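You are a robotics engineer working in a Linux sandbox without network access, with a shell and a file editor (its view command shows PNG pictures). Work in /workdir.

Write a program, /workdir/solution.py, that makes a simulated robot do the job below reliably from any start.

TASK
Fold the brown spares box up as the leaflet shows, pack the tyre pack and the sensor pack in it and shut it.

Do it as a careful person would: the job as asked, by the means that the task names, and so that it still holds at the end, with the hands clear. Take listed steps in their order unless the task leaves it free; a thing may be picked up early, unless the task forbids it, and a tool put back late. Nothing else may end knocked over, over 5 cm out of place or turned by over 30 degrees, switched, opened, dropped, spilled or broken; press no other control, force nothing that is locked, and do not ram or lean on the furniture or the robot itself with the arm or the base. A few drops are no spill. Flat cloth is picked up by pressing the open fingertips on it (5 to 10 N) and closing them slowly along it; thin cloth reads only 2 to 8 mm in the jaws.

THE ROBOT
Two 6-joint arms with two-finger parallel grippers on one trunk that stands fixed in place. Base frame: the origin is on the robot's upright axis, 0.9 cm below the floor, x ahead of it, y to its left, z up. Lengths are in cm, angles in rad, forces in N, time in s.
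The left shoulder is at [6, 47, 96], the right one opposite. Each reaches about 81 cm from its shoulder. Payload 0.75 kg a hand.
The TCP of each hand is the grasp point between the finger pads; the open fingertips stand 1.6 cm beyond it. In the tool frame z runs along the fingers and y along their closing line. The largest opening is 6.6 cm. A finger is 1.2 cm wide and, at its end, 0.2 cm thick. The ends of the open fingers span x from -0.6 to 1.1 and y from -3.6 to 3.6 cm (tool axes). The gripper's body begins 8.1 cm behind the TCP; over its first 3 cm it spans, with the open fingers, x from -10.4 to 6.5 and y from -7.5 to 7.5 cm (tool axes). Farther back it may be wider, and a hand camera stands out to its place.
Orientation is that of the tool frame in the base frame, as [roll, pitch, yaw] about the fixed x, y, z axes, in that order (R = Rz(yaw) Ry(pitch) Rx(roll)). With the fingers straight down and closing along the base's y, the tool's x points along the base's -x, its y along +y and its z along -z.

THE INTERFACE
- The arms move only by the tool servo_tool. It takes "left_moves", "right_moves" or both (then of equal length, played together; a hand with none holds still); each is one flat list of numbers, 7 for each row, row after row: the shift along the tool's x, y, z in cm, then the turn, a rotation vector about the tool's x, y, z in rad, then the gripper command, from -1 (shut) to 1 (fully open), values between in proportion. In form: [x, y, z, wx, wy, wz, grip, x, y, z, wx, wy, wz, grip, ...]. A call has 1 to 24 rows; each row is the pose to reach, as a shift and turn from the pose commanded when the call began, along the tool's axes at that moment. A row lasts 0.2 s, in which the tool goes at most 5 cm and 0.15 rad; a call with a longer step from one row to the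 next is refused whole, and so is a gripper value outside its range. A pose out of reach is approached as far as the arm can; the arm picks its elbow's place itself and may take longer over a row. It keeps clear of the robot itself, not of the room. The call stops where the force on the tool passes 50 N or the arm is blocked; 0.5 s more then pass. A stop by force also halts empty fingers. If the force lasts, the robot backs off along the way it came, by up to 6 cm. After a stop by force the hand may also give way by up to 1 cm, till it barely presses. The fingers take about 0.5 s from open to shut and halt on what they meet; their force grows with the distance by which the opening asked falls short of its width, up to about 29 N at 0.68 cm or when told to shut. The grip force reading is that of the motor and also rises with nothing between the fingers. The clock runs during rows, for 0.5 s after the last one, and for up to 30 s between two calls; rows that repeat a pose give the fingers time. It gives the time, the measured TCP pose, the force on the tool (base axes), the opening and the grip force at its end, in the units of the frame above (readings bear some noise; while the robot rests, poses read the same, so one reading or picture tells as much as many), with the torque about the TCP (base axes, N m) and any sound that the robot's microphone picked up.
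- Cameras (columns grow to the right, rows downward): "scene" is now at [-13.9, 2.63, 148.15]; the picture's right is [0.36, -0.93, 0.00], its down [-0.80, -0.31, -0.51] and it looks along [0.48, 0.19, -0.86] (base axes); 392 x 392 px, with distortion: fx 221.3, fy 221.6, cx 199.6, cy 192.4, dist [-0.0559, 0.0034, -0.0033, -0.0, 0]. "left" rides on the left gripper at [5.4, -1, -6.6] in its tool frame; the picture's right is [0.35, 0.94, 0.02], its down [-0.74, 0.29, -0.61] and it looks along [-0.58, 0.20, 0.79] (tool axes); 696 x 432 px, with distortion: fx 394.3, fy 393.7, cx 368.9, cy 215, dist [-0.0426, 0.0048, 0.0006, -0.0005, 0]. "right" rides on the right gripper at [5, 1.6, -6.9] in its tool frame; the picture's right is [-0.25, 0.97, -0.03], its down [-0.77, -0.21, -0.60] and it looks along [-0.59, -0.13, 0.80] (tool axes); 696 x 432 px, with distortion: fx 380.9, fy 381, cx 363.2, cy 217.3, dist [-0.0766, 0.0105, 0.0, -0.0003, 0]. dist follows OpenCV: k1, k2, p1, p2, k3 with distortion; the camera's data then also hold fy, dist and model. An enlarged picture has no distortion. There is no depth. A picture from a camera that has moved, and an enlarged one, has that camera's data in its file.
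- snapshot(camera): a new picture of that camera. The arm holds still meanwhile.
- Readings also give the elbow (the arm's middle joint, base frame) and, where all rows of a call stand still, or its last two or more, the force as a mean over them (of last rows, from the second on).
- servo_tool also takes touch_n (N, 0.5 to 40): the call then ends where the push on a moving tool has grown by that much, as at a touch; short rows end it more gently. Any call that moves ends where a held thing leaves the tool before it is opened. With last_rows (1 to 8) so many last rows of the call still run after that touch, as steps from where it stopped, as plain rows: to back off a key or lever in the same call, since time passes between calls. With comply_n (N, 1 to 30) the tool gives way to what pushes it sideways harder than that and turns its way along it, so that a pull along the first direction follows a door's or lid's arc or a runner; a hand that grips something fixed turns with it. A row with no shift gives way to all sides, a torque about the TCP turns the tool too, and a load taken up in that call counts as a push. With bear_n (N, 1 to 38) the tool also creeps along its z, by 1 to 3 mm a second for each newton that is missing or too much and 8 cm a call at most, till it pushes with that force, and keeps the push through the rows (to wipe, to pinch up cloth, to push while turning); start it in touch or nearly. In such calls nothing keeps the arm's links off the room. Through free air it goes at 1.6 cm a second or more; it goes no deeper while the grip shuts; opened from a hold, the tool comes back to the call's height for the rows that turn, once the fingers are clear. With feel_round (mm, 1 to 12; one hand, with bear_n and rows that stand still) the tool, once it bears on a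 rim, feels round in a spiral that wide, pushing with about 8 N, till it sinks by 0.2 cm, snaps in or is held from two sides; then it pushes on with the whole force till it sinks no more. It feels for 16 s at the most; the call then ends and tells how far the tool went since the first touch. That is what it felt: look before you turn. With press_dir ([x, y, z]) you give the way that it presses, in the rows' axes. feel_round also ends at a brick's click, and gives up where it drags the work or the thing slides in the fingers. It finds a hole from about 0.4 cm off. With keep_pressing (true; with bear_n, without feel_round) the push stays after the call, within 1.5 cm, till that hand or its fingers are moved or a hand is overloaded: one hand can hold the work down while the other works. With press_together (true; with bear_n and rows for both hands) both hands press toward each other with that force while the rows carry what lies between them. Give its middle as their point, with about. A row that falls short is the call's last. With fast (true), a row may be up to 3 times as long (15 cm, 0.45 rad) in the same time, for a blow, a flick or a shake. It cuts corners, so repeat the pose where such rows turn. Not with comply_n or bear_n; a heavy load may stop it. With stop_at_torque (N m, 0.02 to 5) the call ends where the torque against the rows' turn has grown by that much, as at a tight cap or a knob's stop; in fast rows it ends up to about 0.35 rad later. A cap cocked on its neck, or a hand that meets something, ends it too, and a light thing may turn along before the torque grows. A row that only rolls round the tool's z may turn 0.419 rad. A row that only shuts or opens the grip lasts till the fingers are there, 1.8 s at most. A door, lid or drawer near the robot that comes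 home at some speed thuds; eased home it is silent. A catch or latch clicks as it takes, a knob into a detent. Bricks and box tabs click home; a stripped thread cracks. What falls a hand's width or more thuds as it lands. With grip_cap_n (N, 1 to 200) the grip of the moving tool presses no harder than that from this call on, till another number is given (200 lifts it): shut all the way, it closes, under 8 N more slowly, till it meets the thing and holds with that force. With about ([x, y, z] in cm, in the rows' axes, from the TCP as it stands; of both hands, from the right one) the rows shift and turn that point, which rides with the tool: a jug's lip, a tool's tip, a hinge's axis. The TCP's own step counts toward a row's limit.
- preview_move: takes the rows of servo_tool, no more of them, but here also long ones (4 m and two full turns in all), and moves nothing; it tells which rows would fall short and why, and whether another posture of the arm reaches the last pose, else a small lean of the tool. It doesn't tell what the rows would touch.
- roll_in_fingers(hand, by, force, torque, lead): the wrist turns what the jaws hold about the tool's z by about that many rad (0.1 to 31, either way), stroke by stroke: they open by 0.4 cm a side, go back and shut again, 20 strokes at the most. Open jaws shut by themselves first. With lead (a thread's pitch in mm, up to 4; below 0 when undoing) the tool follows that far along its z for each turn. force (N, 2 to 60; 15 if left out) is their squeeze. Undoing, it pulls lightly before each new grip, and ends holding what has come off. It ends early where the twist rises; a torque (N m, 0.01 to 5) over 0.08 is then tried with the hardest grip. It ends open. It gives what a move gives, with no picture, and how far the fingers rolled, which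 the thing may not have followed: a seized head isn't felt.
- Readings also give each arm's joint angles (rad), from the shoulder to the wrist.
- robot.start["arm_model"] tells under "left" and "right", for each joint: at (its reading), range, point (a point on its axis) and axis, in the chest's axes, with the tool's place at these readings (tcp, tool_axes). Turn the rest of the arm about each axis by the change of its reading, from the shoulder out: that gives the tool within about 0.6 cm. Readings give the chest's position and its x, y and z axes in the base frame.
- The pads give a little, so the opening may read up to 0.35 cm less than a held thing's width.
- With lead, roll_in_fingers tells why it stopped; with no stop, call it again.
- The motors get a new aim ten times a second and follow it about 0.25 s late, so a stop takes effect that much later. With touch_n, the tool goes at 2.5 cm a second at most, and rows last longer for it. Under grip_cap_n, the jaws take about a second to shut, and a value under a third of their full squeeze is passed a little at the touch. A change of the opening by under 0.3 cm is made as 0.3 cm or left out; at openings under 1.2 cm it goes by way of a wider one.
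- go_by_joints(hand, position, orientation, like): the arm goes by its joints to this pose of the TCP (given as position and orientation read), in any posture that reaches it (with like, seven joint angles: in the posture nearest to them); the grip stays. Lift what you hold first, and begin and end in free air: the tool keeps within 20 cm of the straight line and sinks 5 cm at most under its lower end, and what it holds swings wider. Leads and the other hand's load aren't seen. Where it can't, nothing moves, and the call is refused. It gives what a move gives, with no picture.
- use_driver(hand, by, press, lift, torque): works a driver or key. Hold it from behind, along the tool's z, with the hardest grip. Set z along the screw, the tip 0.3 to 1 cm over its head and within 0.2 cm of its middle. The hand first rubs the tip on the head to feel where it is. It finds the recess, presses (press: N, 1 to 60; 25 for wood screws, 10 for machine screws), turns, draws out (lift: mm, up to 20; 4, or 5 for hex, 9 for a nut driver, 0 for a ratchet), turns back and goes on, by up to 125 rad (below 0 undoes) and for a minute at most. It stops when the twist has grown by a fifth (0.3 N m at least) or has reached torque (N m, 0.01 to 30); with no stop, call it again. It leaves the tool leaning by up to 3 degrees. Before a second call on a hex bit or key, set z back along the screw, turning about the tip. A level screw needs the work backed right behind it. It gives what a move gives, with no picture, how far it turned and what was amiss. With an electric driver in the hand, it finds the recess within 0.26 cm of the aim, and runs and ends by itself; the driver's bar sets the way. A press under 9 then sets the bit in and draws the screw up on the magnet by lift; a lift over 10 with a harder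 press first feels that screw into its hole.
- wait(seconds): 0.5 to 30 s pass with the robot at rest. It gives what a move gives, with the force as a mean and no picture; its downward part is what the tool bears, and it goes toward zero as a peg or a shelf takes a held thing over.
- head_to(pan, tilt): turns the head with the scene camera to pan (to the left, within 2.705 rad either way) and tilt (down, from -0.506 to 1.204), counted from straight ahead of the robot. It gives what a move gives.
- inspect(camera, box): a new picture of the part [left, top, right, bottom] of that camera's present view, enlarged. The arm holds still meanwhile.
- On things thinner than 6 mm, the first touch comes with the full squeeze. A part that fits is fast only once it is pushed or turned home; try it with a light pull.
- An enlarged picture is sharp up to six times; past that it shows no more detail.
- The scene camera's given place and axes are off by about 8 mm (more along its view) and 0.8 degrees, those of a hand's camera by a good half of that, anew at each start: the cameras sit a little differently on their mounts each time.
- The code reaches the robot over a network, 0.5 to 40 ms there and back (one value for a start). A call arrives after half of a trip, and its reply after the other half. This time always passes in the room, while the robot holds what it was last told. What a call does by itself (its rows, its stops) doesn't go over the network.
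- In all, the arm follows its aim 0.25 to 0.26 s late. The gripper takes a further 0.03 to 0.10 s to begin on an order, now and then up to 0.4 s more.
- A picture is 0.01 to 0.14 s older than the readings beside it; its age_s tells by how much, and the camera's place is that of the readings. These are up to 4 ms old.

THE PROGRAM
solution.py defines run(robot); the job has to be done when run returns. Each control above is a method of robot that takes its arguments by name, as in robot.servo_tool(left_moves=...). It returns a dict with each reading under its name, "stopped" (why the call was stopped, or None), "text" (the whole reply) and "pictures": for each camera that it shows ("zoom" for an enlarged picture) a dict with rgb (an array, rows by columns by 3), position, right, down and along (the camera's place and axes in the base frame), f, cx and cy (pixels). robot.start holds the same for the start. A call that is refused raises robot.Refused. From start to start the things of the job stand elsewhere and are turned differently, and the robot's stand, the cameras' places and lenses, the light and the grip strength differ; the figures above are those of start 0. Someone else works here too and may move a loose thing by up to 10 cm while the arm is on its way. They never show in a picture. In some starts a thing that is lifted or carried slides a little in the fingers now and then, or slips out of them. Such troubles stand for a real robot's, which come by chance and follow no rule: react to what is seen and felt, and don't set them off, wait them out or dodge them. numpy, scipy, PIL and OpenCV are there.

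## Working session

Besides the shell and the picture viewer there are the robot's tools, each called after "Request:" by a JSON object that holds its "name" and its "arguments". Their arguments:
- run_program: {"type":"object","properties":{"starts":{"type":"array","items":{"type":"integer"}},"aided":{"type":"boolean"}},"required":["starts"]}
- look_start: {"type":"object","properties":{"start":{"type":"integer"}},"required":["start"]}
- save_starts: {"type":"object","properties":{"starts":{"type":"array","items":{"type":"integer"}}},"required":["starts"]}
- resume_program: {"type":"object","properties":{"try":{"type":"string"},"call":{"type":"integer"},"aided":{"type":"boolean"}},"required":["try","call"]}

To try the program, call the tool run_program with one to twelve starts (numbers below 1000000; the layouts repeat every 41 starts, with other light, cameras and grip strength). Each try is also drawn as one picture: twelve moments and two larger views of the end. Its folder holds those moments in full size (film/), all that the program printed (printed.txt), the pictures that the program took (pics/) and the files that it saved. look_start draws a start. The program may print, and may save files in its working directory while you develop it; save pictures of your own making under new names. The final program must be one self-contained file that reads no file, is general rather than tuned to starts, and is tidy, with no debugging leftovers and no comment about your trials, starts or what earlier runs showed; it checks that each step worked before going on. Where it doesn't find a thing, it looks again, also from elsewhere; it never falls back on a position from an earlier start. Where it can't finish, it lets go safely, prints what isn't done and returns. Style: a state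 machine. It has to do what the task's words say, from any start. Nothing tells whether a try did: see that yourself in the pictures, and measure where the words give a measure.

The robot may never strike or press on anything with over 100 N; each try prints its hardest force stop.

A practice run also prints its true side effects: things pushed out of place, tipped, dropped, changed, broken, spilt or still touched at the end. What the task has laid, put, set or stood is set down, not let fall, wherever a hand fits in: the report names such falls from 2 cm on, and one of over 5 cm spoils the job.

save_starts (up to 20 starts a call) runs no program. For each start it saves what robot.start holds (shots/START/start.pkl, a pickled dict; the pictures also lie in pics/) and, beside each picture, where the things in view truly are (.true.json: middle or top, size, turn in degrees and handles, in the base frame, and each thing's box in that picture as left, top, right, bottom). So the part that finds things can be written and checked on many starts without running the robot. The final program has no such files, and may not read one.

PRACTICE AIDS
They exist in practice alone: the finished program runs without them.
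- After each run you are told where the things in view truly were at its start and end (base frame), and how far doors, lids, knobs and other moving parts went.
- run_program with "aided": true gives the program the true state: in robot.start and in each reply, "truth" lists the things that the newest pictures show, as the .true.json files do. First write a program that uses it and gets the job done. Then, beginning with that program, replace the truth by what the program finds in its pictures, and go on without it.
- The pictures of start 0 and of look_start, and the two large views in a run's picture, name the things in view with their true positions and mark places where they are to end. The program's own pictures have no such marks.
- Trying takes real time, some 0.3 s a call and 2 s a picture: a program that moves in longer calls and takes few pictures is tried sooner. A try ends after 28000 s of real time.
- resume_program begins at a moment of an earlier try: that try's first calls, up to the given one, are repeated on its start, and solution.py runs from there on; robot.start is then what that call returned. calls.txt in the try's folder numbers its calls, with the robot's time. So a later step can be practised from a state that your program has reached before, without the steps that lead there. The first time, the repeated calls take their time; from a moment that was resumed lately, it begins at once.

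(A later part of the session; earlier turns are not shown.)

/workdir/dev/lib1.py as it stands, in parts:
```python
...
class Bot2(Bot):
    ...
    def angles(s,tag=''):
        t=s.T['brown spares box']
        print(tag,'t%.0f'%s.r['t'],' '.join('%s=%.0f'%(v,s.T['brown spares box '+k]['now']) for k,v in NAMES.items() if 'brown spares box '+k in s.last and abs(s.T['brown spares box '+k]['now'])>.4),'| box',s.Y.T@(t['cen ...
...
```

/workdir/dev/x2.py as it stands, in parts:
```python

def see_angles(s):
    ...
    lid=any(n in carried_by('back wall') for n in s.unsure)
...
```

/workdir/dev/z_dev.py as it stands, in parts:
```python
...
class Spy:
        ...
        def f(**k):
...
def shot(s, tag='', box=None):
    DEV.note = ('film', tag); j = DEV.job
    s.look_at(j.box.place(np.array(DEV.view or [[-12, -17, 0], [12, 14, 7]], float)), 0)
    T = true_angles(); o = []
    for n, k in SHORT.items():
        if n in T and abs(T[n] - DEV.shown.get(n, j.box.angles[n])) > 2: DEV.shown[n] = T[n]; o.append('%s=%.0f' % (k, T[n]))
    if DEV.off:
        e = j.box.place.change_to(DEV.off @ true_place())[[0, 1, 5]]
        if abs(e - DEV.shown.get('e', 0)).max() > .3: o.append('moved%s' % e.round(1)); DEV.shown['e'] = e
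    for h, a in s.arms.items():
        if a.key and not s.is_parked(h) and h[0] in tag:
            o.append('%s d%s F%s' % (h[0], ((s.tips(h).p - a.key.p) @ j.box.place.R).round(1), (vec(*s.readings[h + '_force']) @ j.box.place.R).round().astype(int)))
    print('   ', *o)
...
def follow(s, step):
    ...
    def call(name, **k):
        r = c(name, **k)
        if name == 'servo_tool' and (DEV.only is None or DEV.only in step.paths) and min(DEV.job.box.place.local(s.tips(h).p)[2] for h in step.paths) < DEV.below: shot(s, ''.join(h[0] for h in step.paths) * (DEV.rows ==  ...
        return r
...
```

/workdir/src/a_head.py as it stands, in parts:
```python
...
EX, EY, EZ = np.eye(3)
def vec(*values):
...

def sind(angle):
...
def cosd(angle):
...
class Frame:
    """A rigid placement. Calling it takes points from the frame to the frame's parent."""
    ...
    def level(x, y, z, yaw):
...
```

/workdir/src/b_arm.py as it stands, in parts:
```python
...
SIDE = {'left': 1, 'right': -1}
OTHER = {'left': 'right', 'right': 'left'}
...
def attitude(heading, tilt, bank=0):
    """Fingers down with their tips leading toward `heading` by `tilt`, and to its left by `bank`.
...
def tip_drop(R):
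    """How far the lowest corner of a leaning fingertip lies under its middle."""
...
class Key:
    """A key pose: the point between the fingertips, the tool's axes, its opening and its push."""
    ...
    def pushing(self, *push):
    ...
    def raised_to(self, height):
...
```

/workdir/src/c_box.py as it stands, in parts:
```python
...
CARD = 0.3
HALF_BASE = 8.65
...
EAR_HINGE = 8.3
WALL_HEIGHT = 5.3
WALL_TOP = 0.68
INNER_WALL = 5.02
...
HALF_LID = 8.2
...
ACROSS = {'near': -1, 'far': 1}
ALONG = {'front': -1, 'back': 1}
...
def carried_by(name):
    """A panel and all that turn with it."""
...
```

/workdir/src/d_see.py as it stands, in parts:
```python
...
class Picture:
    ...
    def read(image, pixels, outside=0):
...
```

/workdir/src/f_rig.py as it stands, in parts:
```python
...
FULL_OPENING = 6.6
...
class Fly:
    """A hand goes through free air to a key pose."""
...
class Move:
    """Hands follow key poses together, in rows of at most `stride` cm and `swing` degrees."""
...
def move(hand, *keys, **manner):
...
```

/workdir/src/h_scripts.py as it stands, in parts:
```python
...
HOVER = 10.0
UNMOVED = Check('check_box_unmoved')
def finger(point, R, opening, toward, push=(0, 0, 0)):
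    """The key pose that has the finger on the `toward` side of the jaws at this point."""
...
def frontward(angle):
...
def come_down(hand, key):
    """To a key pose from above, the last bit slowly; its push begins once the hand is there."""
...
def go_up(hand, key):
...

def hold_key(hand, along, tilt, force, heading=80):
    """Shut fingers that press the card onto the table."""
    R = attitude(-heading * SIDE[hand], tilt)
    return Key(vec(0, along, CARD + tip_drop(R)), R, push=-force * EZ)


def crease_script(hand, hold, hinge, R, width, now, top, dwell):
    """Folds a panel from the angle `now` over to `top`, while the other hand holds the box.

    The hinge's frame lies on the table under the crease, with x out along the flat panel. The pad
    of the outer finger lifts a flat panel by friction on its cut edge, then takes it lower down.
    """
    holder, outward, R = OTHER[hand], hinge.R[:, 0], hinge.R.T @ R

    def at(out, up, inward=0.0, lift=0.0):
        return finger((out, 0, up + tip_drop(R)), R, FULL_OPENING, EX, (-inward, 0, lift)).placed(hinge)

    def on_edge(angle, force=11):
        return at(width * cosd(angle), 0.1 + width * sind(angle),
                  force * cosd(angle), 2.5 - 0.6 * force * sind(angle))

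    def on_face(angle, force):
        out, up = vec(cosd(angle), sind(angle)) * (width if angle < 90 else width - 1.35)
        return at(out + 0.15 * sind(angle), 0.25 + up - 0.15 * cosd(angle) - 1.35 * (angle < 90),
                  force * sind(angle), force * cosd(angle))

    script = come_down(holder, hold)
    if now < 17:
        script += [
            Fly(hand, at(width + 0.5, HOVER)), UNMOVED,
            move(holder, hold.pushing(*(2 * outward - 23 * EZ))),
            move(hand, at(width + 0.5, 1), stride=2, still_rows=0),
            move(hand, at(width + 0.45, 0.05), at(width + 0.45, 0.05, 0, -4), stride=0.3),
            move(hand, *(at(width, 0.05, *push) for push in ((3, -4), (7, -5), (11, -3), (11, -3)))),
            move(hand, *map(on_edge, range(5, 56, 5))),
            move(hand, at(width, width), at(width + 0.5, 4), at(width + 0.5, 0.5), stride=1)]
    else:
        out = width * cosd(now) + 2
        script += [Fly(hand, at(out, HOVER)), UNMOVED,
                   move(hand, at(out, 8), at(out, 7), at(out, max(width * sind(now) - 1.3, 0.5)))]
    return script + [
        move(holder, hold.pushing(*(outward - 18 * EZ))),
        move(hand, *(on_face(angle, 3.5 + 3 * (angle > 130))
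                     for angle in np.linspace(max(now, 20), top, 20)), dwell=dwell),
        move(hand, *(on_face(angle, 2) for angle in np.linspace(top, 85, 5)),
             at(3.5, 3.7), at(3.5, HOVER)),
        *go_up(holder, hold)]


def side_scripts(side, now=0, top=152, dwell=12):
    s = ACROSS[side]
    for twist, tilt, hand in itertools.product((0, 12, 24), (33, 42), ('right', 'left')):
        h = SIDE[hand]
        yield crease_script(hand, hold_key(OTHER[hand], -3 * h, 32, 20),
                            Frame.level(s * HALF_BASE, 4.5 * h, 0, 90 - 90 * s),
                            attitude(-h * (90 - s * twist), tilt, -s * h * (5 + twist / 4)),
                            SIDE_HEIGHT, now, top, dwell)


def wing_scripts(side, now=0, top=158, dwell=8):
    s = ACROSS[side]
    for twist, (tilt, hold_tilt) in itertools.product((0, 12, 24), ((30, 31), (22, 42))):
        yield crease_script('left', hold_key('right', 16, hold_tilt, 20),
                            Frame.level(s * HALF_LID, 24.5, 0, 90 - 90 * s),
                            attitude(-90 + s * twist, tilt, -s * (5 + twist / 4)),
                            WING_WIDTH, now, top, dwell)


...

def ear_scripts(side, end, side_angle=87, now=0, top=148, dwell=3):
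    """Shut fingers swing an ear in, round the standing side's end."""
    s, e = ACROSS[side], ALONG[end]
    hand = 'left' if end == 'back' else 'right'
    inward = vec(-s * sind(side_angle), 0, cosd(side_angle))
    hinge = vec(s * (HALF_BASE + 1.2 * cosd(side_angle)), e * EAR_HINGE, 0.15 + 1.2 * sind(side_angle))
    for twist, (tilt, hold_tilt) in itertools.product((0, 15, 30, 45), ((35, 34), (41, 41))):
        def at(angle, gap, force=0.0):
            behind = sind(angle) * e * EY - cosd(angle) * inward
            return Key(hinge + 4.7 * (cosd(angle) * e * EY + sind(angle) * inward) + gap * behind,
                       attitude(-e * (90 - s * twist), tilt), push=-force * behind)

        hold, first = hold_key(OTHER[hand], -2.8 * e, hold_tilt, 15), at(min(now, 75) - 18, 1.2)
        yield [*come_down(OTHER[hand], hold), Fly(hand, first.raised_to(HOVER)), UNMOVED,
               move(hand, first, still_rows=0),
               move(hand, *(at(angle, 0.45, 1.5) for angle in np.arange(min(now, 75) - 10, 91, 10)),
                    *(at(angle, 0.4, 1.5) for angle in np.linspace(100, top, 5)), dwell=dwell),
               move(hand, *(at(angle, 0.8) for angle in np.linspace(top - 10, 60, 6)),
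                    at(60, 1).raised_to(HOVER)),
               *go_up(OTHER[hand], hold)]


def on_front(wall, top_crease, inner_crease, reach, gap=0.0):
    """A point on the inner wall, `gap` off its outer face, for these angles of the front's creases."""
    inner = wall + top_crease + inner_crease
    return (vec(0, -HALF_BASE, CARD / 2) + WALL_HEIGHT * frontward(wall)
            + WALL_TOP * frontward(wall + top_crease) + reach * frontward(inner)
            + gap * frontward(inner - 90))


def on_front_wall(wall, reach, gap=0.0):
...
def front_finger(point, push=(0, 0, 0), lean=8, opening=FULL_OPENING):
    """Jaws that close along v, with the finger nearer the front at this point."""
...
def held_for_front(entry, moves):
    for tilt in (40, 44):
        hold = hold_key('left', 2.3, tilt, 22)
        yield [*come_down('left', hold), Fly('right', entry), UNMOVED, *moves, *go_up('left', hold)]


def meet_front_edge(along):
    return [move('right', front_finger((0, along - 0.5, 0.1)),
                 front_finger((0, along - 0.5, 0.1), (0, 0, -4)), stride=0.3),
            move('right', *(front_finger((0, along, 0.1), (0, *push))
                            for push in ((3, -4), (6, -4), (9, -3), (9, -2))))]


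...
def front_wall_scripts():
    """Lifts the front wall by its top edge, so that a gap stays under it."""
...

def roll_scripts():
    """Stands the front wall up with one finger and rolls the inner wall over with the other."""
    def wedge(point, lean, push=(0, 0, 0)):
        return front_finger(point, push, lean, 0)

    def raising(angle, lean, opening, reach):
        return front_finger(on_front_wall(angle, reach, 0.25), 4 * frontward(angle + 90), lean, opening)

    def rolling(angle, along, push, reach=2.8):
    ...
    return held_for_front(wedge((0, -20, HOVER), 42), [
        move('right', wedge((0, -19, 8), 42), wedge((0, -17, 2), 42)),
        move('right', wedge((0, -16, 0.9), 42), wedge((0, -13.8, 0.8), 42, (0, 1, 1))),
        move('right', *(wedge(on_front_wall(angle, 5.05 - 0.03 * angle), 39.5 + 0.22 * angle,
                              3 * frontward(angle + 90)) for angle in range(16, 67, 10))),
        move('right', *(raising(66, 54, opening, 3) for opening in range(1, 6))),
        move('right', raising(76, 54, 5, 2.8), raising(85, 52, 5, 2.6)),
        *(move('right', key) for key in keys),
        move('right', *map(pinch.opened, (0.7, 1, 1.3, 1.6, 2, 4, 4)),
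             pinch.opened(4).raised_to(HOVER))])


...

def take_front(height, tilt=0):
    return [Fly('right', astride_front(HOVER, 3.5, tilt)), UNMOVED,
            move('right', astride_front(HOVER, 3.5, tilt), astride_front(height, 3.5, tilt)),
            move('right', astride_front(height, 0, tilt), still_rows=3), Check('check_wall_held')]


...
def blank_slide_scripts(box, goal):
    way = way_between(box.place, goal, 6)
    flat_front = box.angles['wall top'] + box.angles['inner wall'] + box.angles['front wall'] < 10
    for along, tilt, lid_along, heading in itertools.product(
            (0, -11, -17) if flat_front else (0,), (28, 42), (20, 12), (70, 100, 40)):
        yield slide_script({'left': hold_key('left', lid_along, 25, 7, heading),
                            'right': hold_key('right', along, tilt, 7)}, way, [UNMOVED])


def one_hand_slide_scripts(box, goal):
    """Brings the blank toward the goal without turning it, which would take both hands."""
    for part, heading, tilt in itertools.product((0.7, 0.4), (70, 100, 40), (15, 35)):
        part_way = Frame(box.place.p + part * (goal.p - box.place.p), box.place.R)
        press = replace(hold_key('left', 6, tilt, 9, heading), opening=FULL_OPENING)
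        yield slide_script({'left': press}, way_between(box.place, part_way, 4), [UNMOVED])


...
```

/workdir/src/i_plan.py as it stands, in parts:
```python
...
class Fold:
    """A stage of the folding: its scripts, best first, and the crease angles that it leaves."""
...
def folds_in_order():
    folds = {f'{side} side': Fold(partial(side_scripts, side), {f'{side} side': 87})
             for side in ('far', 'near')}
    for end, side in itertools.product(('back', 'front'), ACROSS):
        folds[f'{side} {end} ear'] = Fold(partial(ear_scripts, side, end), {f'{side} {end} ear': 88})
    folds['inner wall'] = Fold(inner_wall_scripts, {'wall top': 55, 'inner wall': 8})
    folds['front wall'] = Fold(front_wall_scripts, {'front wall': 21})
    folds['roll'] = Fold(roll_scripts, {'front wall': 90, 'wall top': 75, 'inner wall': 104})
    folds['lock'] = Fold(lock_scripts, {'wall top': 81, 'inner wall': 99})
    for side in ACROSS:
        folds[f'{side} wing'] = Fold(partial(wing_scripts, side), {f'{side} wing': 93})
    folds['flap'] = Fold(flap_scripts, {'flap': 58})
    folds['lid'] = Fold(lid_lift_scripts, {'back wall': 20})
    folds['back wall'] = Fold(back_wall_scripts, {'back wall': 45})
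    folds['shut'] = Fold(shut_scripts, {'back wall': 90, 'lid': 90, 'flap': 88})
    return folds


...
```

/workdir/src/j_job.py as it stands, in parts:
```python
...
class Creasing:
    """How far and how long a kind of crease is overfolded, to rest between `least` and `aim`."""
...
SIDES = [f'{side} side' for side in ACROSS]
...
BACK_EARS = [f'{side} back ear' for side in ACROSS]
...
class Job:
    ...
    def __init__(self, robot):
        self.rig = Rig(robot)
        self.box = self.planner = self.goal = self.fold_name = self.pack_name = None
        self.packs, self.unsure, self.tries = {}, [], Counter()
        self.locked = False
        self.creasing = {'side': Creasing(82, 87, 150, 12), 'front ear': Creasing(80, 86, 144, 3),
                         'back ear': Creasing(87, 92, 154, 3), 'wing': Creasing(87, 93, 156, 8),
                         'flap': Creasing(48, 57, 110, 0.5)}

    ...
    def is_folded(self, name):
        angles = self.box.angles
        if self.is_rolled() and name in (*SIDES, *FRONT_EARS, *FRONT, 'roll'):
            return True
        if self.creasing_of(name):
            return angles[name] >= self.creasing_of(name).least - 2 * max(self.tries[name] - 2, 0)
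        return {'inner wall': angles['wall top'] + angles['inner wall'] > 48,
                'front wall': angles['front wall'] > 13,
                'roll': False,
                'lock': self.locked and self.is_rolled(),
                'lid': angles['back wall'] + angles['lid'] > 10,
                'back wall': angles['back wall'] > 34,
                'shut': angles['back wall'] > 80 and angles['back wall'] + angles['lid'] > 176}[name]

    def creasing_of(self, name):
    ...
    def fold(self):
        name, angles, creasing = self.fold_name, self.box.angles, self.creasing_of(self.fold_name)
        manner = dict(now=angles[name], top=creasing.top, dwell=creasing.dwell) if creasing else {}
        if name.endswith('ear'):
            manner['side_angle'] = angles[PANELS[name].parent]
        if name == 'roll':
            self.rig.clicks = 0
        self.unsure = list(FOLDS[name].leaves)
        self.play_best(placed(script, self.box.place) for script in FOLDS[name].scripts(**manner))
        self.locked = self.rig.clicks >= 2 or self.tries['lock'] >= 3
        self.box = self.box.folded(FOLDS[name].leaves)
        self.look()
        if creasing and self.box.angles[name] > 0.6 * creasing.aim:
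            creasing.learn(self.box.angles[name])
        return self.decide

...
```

```bash
cd /workdir; python3 - <<'E'
p='src/h_scripts.py'; s=open(p).read()
def sub(a,b):
    global s
    assert s.count(a)==1,(s.count(a),a); s=s.replace(a,b)
def between(a,b,new):
    global s
    i=s.index(a); j=s.index(b,i); s=s[:i]+new+s[j:]
between('def hold_key','def crease_script','''def hold_key(hand, across, along, tilt, force, heading=80, opening=0.0):
    """Fingertips that press the card onto the table."""
    R = attitude(-heading * SIDE[hand], tilt)
    return Key(vec(across, along, CARD + tip_drop(R)), R, opening, -force * EZ)


def braced(hand, keys, hold, **manner):
    """A move whose level push the other hand meets, so that the card under it doesn't slide."""
    keys = list(keys)
    return Move({hand: keys, OTHER[hand]: [hold.pushing(*-0.6 * key.push[:2], hold.push[2])
                                           for key in keys]}, **manner)


''')
sub("""            move(holder, hold.pushing(*(2 * outward - 23 * EZ))),
""","")
sub("""            move(hand, *(at(width, 0.05, *push) for push in ((3, -4), (7, -5), (11, -3), (11, -3)))),
            move(hand, *map(on_edge, range(5, 56, 5))),
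            move(hand, at(width, width), at(width + 0.5, 4), at(width + 0.5, 0.5), stride=1)]""",
"""            braced(hand, (at(width, 0.05, *push) for push in ((3, -4), (7, -5), (11, -3), (11, -3))), hold),
            braced(hand, map(on_edge, range(5, 56, 5)), hold),
            braced(hand, [at(width, width), at(width + 0.5, 4), at(width + 0.5, 0.5)], hold, stride=1)]""")
sub("holder, outward, R = OTHER[hand], hinge.R[:, 0], hinge.R.T @ R","holder, R = OTHER[hand], hinge.R.T @ R")
sub("""        move(holder, hold.pushing(*(outward - 18 * EZ))),
        move(hand, *(on_face(angle, 3.5 + 3 * (angle > 130))
                     for angle in np.linspace(max(now, 20), top, 20)), dwell=dwell),""",
"""        braced(hand, (on_face(angle, 3.5 + 3 * (angle > 130))
                      for angle in np.linspace(max(now, 20), top, 20)), hold, dwell=dwell),""")
sub("hold_key(OTHER[hand], -3 * h, 32, 20),","hold_key(OTHER[hand], -4 * s, -1.5 * h, 32, 21, 90),")
sub("s * HALF_BASE, 4.5 * h, 0","s * HALF_BASE, 2.5 * h, 0")
sub("""hold_key('right', 16, hold_tilt, 20),
                            Frame.level(s * HALF_LID, 24.5,""","""hold_key('right', 0, 16, hold_tilt, 22, opening=5),
                            Frame.level(s * HALF_LID, 24,""")
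sub("hold_key('right', 16, hold_tilt, 20)","hold_key('right', 0, 16, hold_tilt, 20)")
between('def ear_scripts','def on_front(','''def ear_scripts(side, end, side_angle=87, now=0, top=150, dwell=8):
    """A finger swings an ear in, round the standing side's end.

    It leans so that its tip always leads: a push higher up would tip the side and jam the ear.
    """
    s, e = ACROSS[side], ALONG[end]
    hand = 'left' if end == 'back' else 'right'
    inward = vec(-s * sind(side_angle), 0, cosd(side_angle))
    hinge = vec(s * (HALF_BASE + cosd(side_angle)), e * EAR_HINGE, 0.2 + sind(side_angle))
    start = min(now, 75) - 12
    for twist, (tilt, hold_tilt) in itertools.product((0, 12, 24), ((35, 34), (41, 41))):
        def at(angle, gap, opening, force=0.0):
            behind = sind(angle) * e * EY - cosd(angle) * inward
            lead = np.interp(angle, (50, 100, 125, 150), (8 + twist / 4, 0, -12, -27))
            return finger(hinge + 5 * (cosd(angle) * e * EY + sind(angle) * inward) + gap * behind,
                          attitude(-e * (90 - s * twist), tilt, -s * e * lead), opening, s * EX,
                          -force * behind)

        hold, first = hold_key(OTHER[hand], 0, -2.8 * e, hold_tilt, 15), at(start, 0.8, 5)
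        yield [*come_down(OTHER[hand], hold), Fly(hand, first.raised_to(HOVER)), UNMOVED,
               move(hand, first.raised_to(8), first.raised_to(7), first, still_rows=0),
               move(hand, *(at(angle, 0.4, np.interp(angle, (60, 90, 105, 125), (5, 2.5, 2.5, 0)), 1.2)
                            for angle in np.linspace(start, top, 16)), dwell=dwell),
               move(hand, *(at(angle, 0.8, 0) for angle in np.linspace(top - 10, 60, 6)),
                    at(60, 1, 0).raised_to(HOVER)),
               *go_up(OTHER[hand], hold)]


''')
sub("hold_key('left', 2.3, tilt, 22)","hold_key('left', 0, 2.3, tilt, 22)")
between('def meet_front_edge','def roll_scripts','''def front_wall_scripts(top=62, force=5):
    """Lifts the front wall and the inner wall as one, by friction on their cut edge."""
    reach = WALL_HEIGHT + WALL_TOP + INNER_WALL
    edge = -HALF_BASE - reach
    return held_for_front(front_finger((0, edge - 0.6, HOVER)), [
        move('right', front_finger((0, edge - 0.6, 1.2)), stride=2, still_rows=0),
        move('right', front_finger((0, edge - 0.5, 0.1)),
             front_finger((0, edge - 0.5, 0.1), (0, 0, -4)), stride=0.3),
        move('right', *(front_finger((0, edge, 0.1), (0, *push))
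                        for push in ((3, -4), (force + 2, -3), (force + 1, -1)))),
        move('right', *(front_finger(on_front_wall(angle, reach),
                                     (1.5 * EZ - force * frontward(0.7 * angle)) * cosd(angle))
                        for angle in np.linspace(3, top, 16))),
        move('right', front_finger(on_front_wall(top - 10, reach + 2)), front_finger((0, edge - 2, 12)))])


def wall_top_scripts(wall=27, top=118):
    """Clamps the inner wall and the wall top in the jaws, so that only the crease below them folds."""
    def clamping(wall, fold, opening=0.0, back=0.0):
        return Key(on_front_wall(wall, WALL_HEIGHT + back) + 0.3 * frontward(wall + fold),
                   attitude(0, 0, 90 - max(wall + fold, 45)), opening)

    yield [Fly('right', clamping(wall, 0, back=9).raised_to(13)), UNMOVED,
           move('right', clamping(wall, 0, 3.5, 9), clamping(wall, 0, 3.5, 4), clamping(45, 0, 3.5, 2)),
           move('right', clamping(45, 0, 2), clamping(45, 0, 1.3)),
           move('right', clamping(45, 0), still_rows=3),
           move('right', *(clamping(45 - 37 * part, top * part) for part in np.linspace(0.1, 1, 10)),
                dwell=4),
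           move('right', *(clamping(8 + 57 * part, top - 58 * part) for part in np.linspace(0.2, 1, 5))),
           move('right', clamping(50, 62), clamping(35, 62), *[clamping(35, 62, 3)] * 3,
                clamping(35, 62, 3).raised_to(12))]


''')
between("        move('right', *map(pinch.opened","def take_front","""        *locking()])


def astride_front(height, opening, tilt=0):
    return Key(vec(0, -8.3, height), attitude(0, tilt), opening)


def locking(grip=6, force=18):
    \"\"\"Pinches the rolled wall together, then slides down it to seat the tabs in their slots.\"\"\"
    high, down = astride_front(2.6, 0), (0, 0, -force)
    return [move('right', astride_front(1.2, 0), still_rows=4),
            move('right', astride_front(1.2, 1.8), astride_front(2.6, 1.8)),
            move('right', high, still_rows=6, grip=grip),
            move('right', high.pushing(*down), astride_front(1.5, 0).pushing(*down), stride=0.3, grip=grip),
            move('right', high, astride_front(2.6, 3), still_rows=3, grip=grip),
            move('right', astride_front(HOVER, 3), stride=2)]


def lock_scripts():
    yield [Fly('right', astride_front(HOVER, 5)), UNMOVED,
           move('right', astride_front(HOVER, 5), astride_front(1.2, 5)),
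           move('right', *(astride_front(1.2, opening) for opening in (4, 3, 2, 1))), *locking()]


""")
sub("hold_key('left', lid_along, 25, 7, heading)","hold_key('left', 0, lid_along, 25, 7, heading)")
sub("hold_key('right', along, tilt, 7)","hold_key('right', 0, along, tilt, 7)")
sub("replace(hold_key('left', 6, tilt, 9, heading), opening=FULL_OPENING)","hold_key('left', 0, 6, tilt, 9, heading, FULL_OPENING)")
open(p,'w').write(s)
p='src/i_plan.py'; s=open(p).read()
between("    folds['inner wall']","    folds['lock']","""    folds['front wall'] = Fold(front_wall_scripts, {'front wall': 27})
    folds['wall top'] = Fold(wall_top_scripts, {'front wall': 30, 'wall top': 62})
    folds['roll'] = Fold(roll_scripts, {'front wall': 90, 'wall top': 81, 'inner wall': 99})
""")
open(p,'w').write(s)
p='src/j_job.py'; s=open(p).read()
sub("""{'inner wall': angles['wall top'] + angles['inner wall'] > 48,
                'front wall': angles['front wall'] > 13,""","""{'front wall': angles['front wall'] > 13,
                'wall top': angles['wall top'] + angles['inner wall'] > 45,""")
sub("""        if self.creasing_of(name):
            return angles""","""        if name in SIDES and any(angles[ear] > 30 for ear in carried_by(name)[1:]):
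            return True
        if name in BACK_EARS and not self.is_folded('lock'):
            return angles[name] > 60
        if self.creasing_of(name):
            return angles""")
sub("'front ear': Creasing(80, 86, 144, 3)","'front ear': Creasing(76, 85, 146, 6)")
sub("'back ear': Creasing(87, 92, 154, 3)","'back ear': Creasing(87, 92, 153, 10)")
sub("""        if name == 'roll':
""","""        if name == 'wall top':
            manner['wall'] = angles['front wall']
        if name == 'roll':
""")
open(p,'w').write(s)
E
cat > dev/ed.py <<'E'
class F:
    def __init__(s,n):
        import glob; s.p=(glob.glob(f'/workdir/src/{n}_*.py') or [f'/workdir/dev/{n}'])[0]; s.s=open(s.p).read()
    def __enter__(s): return s
    def __exit__(s,t,*a):
        if t is None: open(s.p,'w').write(s.s)
    def sub(s,a,b):
        assert s.s.count(a)==1,(s.s.count(a),a); s.s=s.s.replace(a,b)
    def between(s,a,b,new):
        i=s.s.index(a); j=s.s.index(b,i) if b else len(s.s); s.s=s.s[:i]+new+s.s[j:]
E
dev/rs 059_start18 122 "DEV.halt=True; DEV.until=lambda s:s.tries[s.fold_name]>0 or s.locked; DEV.film=['wall top','roll','front wall']; DEV.only='right'; DEV.below=11; DEV.view=[[-11,-22,0],[11,2,9]]" x2.py
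```

```text
/workdir/runs/059_start18
```

Request:
{"name": "resume_program", "arguments": {"try": "059_start18", "call": 122, "aided": true}}

```text
start 18: the program ran to its end; ended at 348 s after 85 calls; force stops 0; side effects: none; picture: runs/061_start18/film.png
truly, at the start (base frame, cm): brown spares box middle [39.9, 3.4, 74.7], turned 6.0 degrees; tyre pack middle [34.4, -36.0, 75.5], turned -93.0 degrees; brown spares box inside top [39.8, 3.5, 74.9], turned 6.0 degrees; sensor pack middle [40.4, -24.4, 75.4], turned 104.0 degrees; brown spares box back wall middle [38.7, 14.6, 74.7], turned to -0.0 degrees (shut 90.0, open 0.0); brown spares box left side middle [28.6, 2.2, 74.7], turned to 0.0 degrees (shut 90.0, open 0.0); brown spares box left back ear middle [27.5, 13.4, 74.7], turned to 0.0 degrees (shut 90.0, open 0.0); brown spares box right side middle [51.1, 4.5, 74.7], turned to -0.0 degrees (shut 90.0, open 0.0); brown spares box front wall middle [41.0, -7.9, 74.7], turned to -0.0 degrees (shut 90.0, open 0.0); brown spares box left front ear middle [29.8, -9.0, 74.7], turned to -0.0 degrees (shut 90.0, open 0.0); brown spares box right back ear middle [49.9, 15.7, 74.7], turned to 0.0 degrees (shut 90.0, open 0.0); brown spares box lid middle [37.6, 25.4, 74.7], turned to 0.0 degrees (shut 90.0, open 0.0); brown spares box left lid wing middle [27.4, 24.7, 74.7], turned to 0.0 degrees (shut 90.0, open 0.0); brown spares box wall top middle [41.3, -10.9, 74.7], turned to -0.0 degrees (shut 90.0, open 0.0); brown spares box inner wall middle [41.6, -13.8, 74.7], turned to -0.0 degrees (shut 90.0, open 0.0); brown spares box right front ear middle [52.2, -6.7, 74.7], turned to -0.0 degrees (shut 90.0, open 0.0)
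truly, at the end (base frame, cm): brown spares box middle [40.2, 3.2, 74.7], turned 8.0 degrees; tyre pack middle [34.4, -36.0, 75.5], turned -93.0 degrees; brown spares box inside top [40.2, 3.4, 74.9], turned 8.0 degrees; sensor pack middle [40.4, -24.4, 75.4], turned 104.0 degrees; brown spares box lid flap middle [35.9, 35.4, 74.7], turned to 0.0 degrees (shut 90.0, open 0.0); brown spares box lid middle [37.3, 25.1, 74.7], turned to 0.0 degrees (shut 90.0, open 0.0); brown spares box left lid wing middle [27.1, 24.1, 74.7], turned to 0.0 degrees (shut 90.0, open 0.0); brown spares box right lid wing middle [47.4, 26.8, 74.7], turned to 0.0 degrees (shut 90.0, open 0.0); brown spares box back wall middle [38.7, 14.4, 74.7], turned to -0.0 degrees (shut 90.0, open 0.0); brown spares box inner wall middle [42.5, -13.8, 76.0], turned to -0.5 degrees (shut 90.0, open 0.0); brown spares box left back ear middle [33.0, 10.6, 77.8], turned to 90.1 degrees (shut 90.0, open 0.0)
truly, parts that move: brown spares box back wall turns from 90 (shut) to 0 (open) degrees: -0 at the start, -0 to -0 on the way, -0 at the end; brown spares box left side turns from 90 (shut) to 0 (open) degrees: 0 at the start, 0 to 87 on the way, 79.9 at the end; brown spares box left back ear turns from 90 (shut) to 0 (open) degrees: 0 at the start, -12.9 to 155 on the way, 90.1 at the end; brown spares box right side turns from 90 (shut) to 0 (open) degrees: -0 at the start, -0 to 85.3 on the way, 78.2 at the end; brown spares box front wall turns from 90 (shut) to 0 (open) degrees: -0 at the start, -0 to 9 on the way, 9 at the end; brown spares box left front ear turns from 90 (shut) to 0 (open) degrees: -0 at the start, -12.9 to 147.6 on the way, 86.7 at the end; brown spares box right back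 ear turns from 90 (shut) to 0 (open) degrees: 0 at the start, -8.2 to 150.5 on the way, 89.6 at the end; brown spares box lid turns from 90 (shut) to 0 (open) degrees: 0 at the start, 0 to 0 on the way, 0 at the end
```

```bash
cd /workdir; dev/o
```

```text
== 061_start18
#123 nS=87 fS=85 nB=-13 fB=-8 nF=-13 fF=-8 at 39.7 3.4 7 > near back ear
#138 nS=81 nB=92 > far back ear
#154 fS=80 fB=90 > near front ear
#170 nF=87 > far front ear
#186 fF=84 > front wall
#193     r d[0.  0.2 0.1] F[2 2 4]
#195     r d[-0.1  0.  -0.2] F[ 1 -1 10]
#197     moved[-0.1 -0.1 -0.3] r d[-0.2 -0.  -0. ] F[-3 -7 -5]
#199     FW=9 r d[-0.2  0.4 -0.1] F[-11  -9  -1]
#207 FW=9 > front wall
#207 sim 348 real 165 cpu 7
```

```bash
cd /workdir; dev/f 061 4 380; sed -n 193,207p runs/061_start18/calls.txt | tr '\n' ';'
```

```text
4
193 333.4 s inspect;194 335.1 s servo_tool;195 335.1 s inspect;196 336.4 s servo_tool;197 336.4 s inspect;198 340.4 s servo_tool;199 340.4 s inspect;200 342.3 s servo_tool;201 344.9 s servo_tool;202 346.7 s go_by_joints;203 348.3 s go_by_joints;204 348.3 s inspect;205 348.4 s inspect;206 348.4 s inspect;207 348.4 s inspect;
```

View /tmp/a.png

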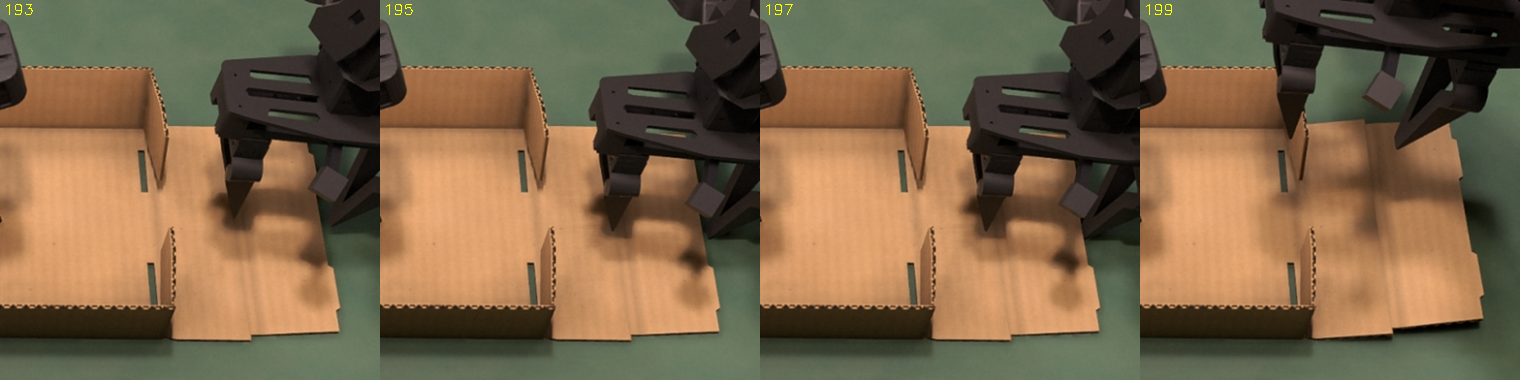

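```bash
cd /workdir; python3 - <<'E'
import sys; sys.path.insert(0,'dev')
from ed import F
with F('h') as f:
    f.sub("def front_wall_scripts(top=62, force=5):","def front_wall_scripts(top=62, force=9):")
    f.sub("((3, -4), (force + 2, -3), (force + 1, -1))","((3, -4), (6, -4), (force, -3), (force, -2))")
    f.sub("(1.5 * EZ - force * frontward(0.7 * angle)) * cosd(angle))","(2 * EZ - force * frontward(0.7 * angle)) * (1 - angle / 100))")
E
dev/rs 061_start18 186 "DEV.halt=True; DEV.until=lambda s:s.tries[s.fold_name]>0 or s.locked; DEV.film=['wall top','roll','front wall']; DEV.only='right'; DEV.below=11; DEV.view=[[-11,-22,0],[11,2,9]]" x2.py
```

```text
/workdir/runs/061_start18
```

Request:
{"name": "resume_program", "arguments": {"try": "061_start18", "call": 186, "aided": true}}

```text
start 18: the program ran to its end; ended at 412 s after 67 calls; force stops 0; side effects: none; picture: runs/062_start18/film.png
truly, at the start (base frame, cm): brown spares box middle [39.9, 3.4, 74.7], turned 6.0 degrees; tyre pack middle [34.4, -36.0, 75.5], turned -93.0 degrees; brown spares box inside top [39.8, 3.5, 74.9], turned 6.0 degrees; sensor pack middle [40.4, -24.4, 75.4], turned 104.0 degrees; brown spares box back wall middle [38.7, 14.6, 74.7], turned to -0.0 degrees (shut 90.0, open 0.0); brown spares box left side middle [28.6, 2.2, 74.7], turned to 0.0 degrees (shut 90.0, open 0.0); brown spares box left back ear middle [27.5, 13.4, 74.7], turned to 0.0 degrees (shut 90.0, open 0.0); brown spares box right side middle [51.1, 4.5, 74.7], turned to -0.0 degrees (shut 90.0, open 0.0); brown spares box front wall middle [41.0, -7.9, 74.7], turned to -0.0 degrees (shut 90.0, open 0.0); brown spares box left front ear middle [29.8, -9.0, 74.7],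 turned to -0.0 degrees (shut 90.0, open 0.0); brown spares box right back ear middle [49.9, 15.7, 74.7], turned to 0.0 degrees (shut 90.0, open 0.0); brown spares box lid middle [37.6, 25.4, 74.7], turned to 0.0 degrees (shut 90.0, open 0.0); brown spares box left lid wing middle [27.4, 24.7, 74.7], turned to 0.0 degrees (shut 90.0, open 0.0); brown spares box wall top middle [41.3, -10.9, 74.7], turned to -0.0 degrees (shut 90.0, open 0.0); brown spares box inner wall middle [41.6, -13.8, 74.7], turned to -0.0 degrees (shut 90.0, open 0.0); brown spares box right front ear middle [52.2, -6.7, 74.7], turned to -0.0 degrees (shut 90.0, open 0.0)
truly, at the end (base frame, cm): brown spares box middle [38.8, -1.6, 74.7], turned -3.0 degrees; tyre pack middle [34.4, -36.0, 75.5], turned -93.0 degrees; brown spares box inside top [38.8, -1.5, 74.9], turned -3.0 degrees; sensor pack middle [42.2, -28.0, 75.4], turned 104.0 degrees; brown spares box lid flap middle [40.5, 30.8, 74.7], turned to 0.1 degrees (shut 90.0, open 0.0); brown spares box left lid wing middle [29.7, 21.3, 74.7], turned to 0.1 degrees (shut 90.0, open 0.0); brown spares box lid middle [39.9, 20.5, 74.7], turned to 0.1 degrees (shut 90.0, open 0.0); brown spares box inner wall middle [38.0, -16.7, 78.1], turned to 70.6 degrees (shut 90.0, open 0.0); brown spares box wall top middle [38.0, -15.9, 75.5], turned to 1.3 degrees (shut 90.0, open 0.0); brown spares box right lid wing middle [50.2, 20.3, 74.7], turned to 0.4 degrees (shut 90.0, open 0.0); brown spares box front wall middle [38.2, -12.9, 75.1], turned to 8.1 degrees (shut 90.0, open 0.0)
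truly, parts that move: brown spares box back wall turns from 90 (shut) to 0 (open) degrees: -0 at the start, -0.8 to 1.9 on the way, -0.1 at the end; brown spares box left side turns from 90 (shut) to 0 (open) degrees: 0 at the start, 0 to 87 on the way, 79.9 at the end; brown spares box left back ear turns from 90 (shut) to 0 (open) degrees: 0 at the start, -12.9 to 155 on the way, 90.1 at the end; brown spares box right side turns from 90 (shut) to 0 (open) degrees: -0 at the start, -0 to 85.3 on the way, 78.2 at the end; brown spares box front wall turns from 90 (shut) to 0 (open) degrees: -0 at the start, -0 to 18.8 on the way, 8.1 at the end; brown spares box left front ear turns from 90 (shut) to 0 (open) degrees: -0 at the start, -12.9 to 147.6 on the way, 86.1 at the end; brown spares box right back ear turns from 90 (shut) to 0 (open) degrees: 0 at the start, -8.2 to 150.5 on the way, 89.3 at the end; brown spares box lid turns from 90 (shut) to 0 (open) degrees: 0 at the start, 0 to 1.4 on the way, 0.1 at the end
```

```bash
cd /workdir; dev/o
```

```text
== 062_start18
#187 nS=80 fS=78 nB=90 fB=90 nF=87 fF=84 at 39.9 3.3 8 > front wall
#194     r d[0.  0.2 0.1] F[2 1 4]
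#196     r d[-0.1  0.1 -0.1] F[7 4 9]
#198     r d[-0.1  0.  -0.1] F[  3 -10  -4]
#200     FW=13 r d[-0.4  0.6 -0.1] F[-12 -12   0]
#208 FW=13 > clear s[ 40. -24.]
#219 > shift 36 -4 -6
#235 at 38.3 -2.8 -2 > wall top
#239     FW=18 moved[-0.1  2.5 -0.7] r d[-0.  -0.1 -0.1] F[-2 -3 -6]
#241     moved[-0.1  4.7 -0.5] r d[-0.1 -0.2  0. ] F[-6 -5  4]
#243     WT=12 IW=13 moved[-0.1  4.4 -0.1] r d[-0.   0.1  0.2] F[-8 -5  4]
#245     FW=0 WT=0 IW=123 moved[-0.1  0.6  0.2] r d[0.  1.7 2. ] F[-3  1 17]
#248     FW=18 WT=4 IW=102 moved[ 0.3  1.3 -1.9] r d[ 0.2 -0.2  0.3] F[-10 -16   1]
#253 FW=8 IW=71 at 38.4 -1.5 -3 > front wall
#253 sim 412 real 93 cpu 8
```

```bash
cd /workdir; dev/f 062 4 340 2:
```

```text
7
```

View /tmp/a.png

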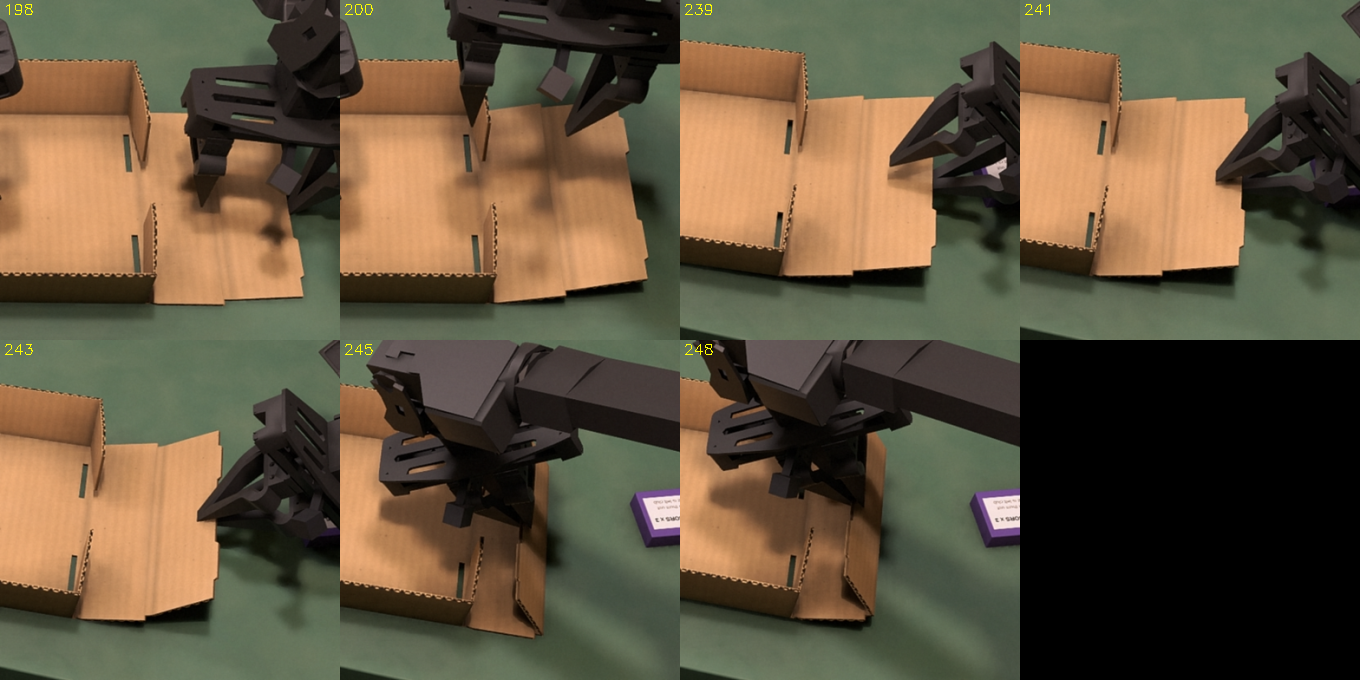

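```bash
cd /workdir; sed -i "s/ \* (DEV.rows == 24))/)/; s/abs(T\[n\] - DEV.shown.get(n, j.box.angles\[n\])) > 2/abs(T[n] - DEV.shown.get(n, j.box.angles[n])) > 1.5/" dev/z_dev.py; dev/rs 061_start18 186 "DEV.halt=True; DEV.until=lambda s:s.tries['decide']>1; DEV.film=['front wall']; DEV.rows=2; DEV.only='right'; DEV.below=7; DEV.view=[[-11,-22,0],[11,-6,4]]" x2.py
```

```text
/workdir/runs/061_start18
```

Request:
{"name": "resume_program", "arguments": {"try": "061_start18", "call": 186, "aided": true}}

```text
start 18: the program ran to its end; ended at 368 s after 57 calls; force stops 0; side effects: none; picture: runs/063_start18/film.png
truly, at the start (base frame, cm): brown spares box middle [39.9, 3.4, 74.7], turned 6.0 degrees; tyre pack middle [34.4, -36.0, 75.5], turned -93.0 degrees; brown spares box inside top [39.8, 3.5, 74.9], turned 6.0 degrees; sensor pack middle [40.4, -24.4, 75.4], turned 104.0 degrees; brown spares box back wall middle [38.7, 14.6, 74.7], turned to -0.0 degrees (shut 90.0, open 0.0); brown spares box left side middle [28.6, 2.2, 74.7], turned to 0.0 degrees (shut 90.0, open 0.0); brown spares box left back ear middle [27.5, 13.4, 74.7], turned to 0.0 degrees (shut 90.0, open 0.0); brown spares box right side middle [51.1, 4.5, 74.7], turned to -0.0 degrees (shut 90.0, open 0.0); brown spares box front wall middle [41.0, -7.9, 74.7], turned to -0.0 degrees (shut 90.0, open 0.0); brown spares box left front ear middle [29.8, -9.0, 74.7], turned to -0.0 degrees (shut 90.0, open 0.0); brown spares box right back ear middle [49.9, 15.7, 74.7], turned to 0.0 degrees (shut 90.0, open 0.0); brown spares box lid middle [37.6, 25.4, 74.7], turned to 0.0 degrees (shut 90.0, open 0.0); brown spares box left lid wing middle [27.4, 24.7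, 74.7], turned to 0.0 degrees (shut 90.0, open 0.0); brown spares box wall top middle [41.3, -10.9, 74.7], turned to -0.0 degrees (shut 90.0, open 0.0); brown spares box inner wall middle [41.6, -13.8, 74.7], turned to -0.0 degrees (shut 90.0, open 0.0); brown spares box right front ear middle [52.2, -6.7, 74.7], turned to -0.0 degrees (shut 90.0, open 0.0)
truly, at the end (base frame, cm): brown spares box middle [40.2, 3.2, 74.7], turned 8.0 degrees; tyre pack middle [34.4, -36.0, 75.5], turned -93.0 degrees; brown spares box inside top [40.2, 3.4, 74.9], turned 8.0 degrees; sensor pack middle [40.4, -24.4, 75.4], turned 104.0 degrees; brown spares box lid flap middle [35.9, 35.4, 74.7], turned to 0.0 degrees (shut 90.0, open 0.0); brown spares box lid middle [37.3, 25.1, 74.7], turned to 0.0 degrees (shut 90.0, open 0.0); brown spares box left lid wing middle [27.1, 24.1, 74.7], turned to 0.0 degrees (shut 90.0, open 0.0); brown spares box right lid wing middle [47.4, 26.8, 74.7], turned to 0.0 degrees (shut 90.0, open 0.0); brown spares box back wall middle [38.7, 14.4, 74.7], turned to -0.0 degrees (shut 90.0, open 0.0); brown spares box inner wall middle [42.5, -13.8, 76.1], turned to -0.7 degrees (shut 90.0, open 0.0); brown spares box left back ear middle [33.0, 10.6, 77.8], turned to 90.1 degrees (shut 90.0, open 0.0)
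truly, parts that move: brown spares box back wall turns from 90 (shut) to 0 (open) degrees: -0 at the start, -0 to -0 on the way, -0 at the end; brown spares box left side turns from 90 (shut) to 0 (open) degrees: 0 at the start, 0 to 79.9 on the way, 79.9 at the end; brown spares box left back ear turns from 90 (shut) to 0 (open) degrees: 0 at the start, 0 to 90.1 on the way, 90.1 at the end; brown spares box right side turns from 90 (shut) to 0 (open) degrees: -0 at the start, -0 to 78.2 on the way, 78.2 at the end; brown spares box front wall turns from 90 (shut) to 0 (open) degrees: -0 at the start, -0 to 35.4 on the way, 10 at the end; brown spares box left front ear turns from 90 (shut) to 0 (open) degrees: -0 at the start, -0 to 86.7 on the way, 86.7 at the end; brown spares box right back ear turns from 90 (shut) to 0 (open) degrees: 0 at the start, 0 to 89.6 on the way, 89.6 at the end; brown spares box lid turns from 90 (shut) to 0 (open) degrees: 0 at the start, 0 to 0 on the way, 0 at the end
```

```bash
cd /workdir; dev/o; dev/f 063 4 380 -6:-2
```

```text
== 063_start18
#187 nS=80 fS=78 nB=90 fB=90 nF=87 fF=84 at 39.9 3.3 8 > front wall
#199     r d[-0.1  0.3  5.3] F[2 2 5]
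#201     r d[-0.2  0.2  1.7] F[1 0 3]
#203     r d[-0.2  0.3  0.1] F[2 2 4]
#205     r d[-0.3  0.1  0.5] F[-5 -1  2]
#207     r d[-0.3  0.1 -0.1] F[-9 -5  3]
#209     r d[-0.1  0.2 -0.1] F[-3 -1  6]
#211     r d[-0.  -0.  -0.1] F[-10 -15   5]
#213     r d[-0.   0.1 -0.1] F[ -4 -14  -2]
#215     r d[-0.   0.1 -0.1] F[ -4 -15  -2]
#217     FW=3 WT=4 IW=4 r d[-0.1 -5.7 -8.6] F[ -3 -13  -6]
#219     FW=6 WT=9 IW=9 r d[-0.1 -5.3 -7. ] F[ -1 -10  -6]
#221     FW=11 WT=13 IW=12 r d[-0.1 -4.7 -5.5] F[-2 -9 -5]
#223     FW=19 r d[-0.1 -3.9 -4.1] F[ 0 -7 -4]
#243 FW=10 > front wall
#243 sim 368 real 54 cpu 6
4
```

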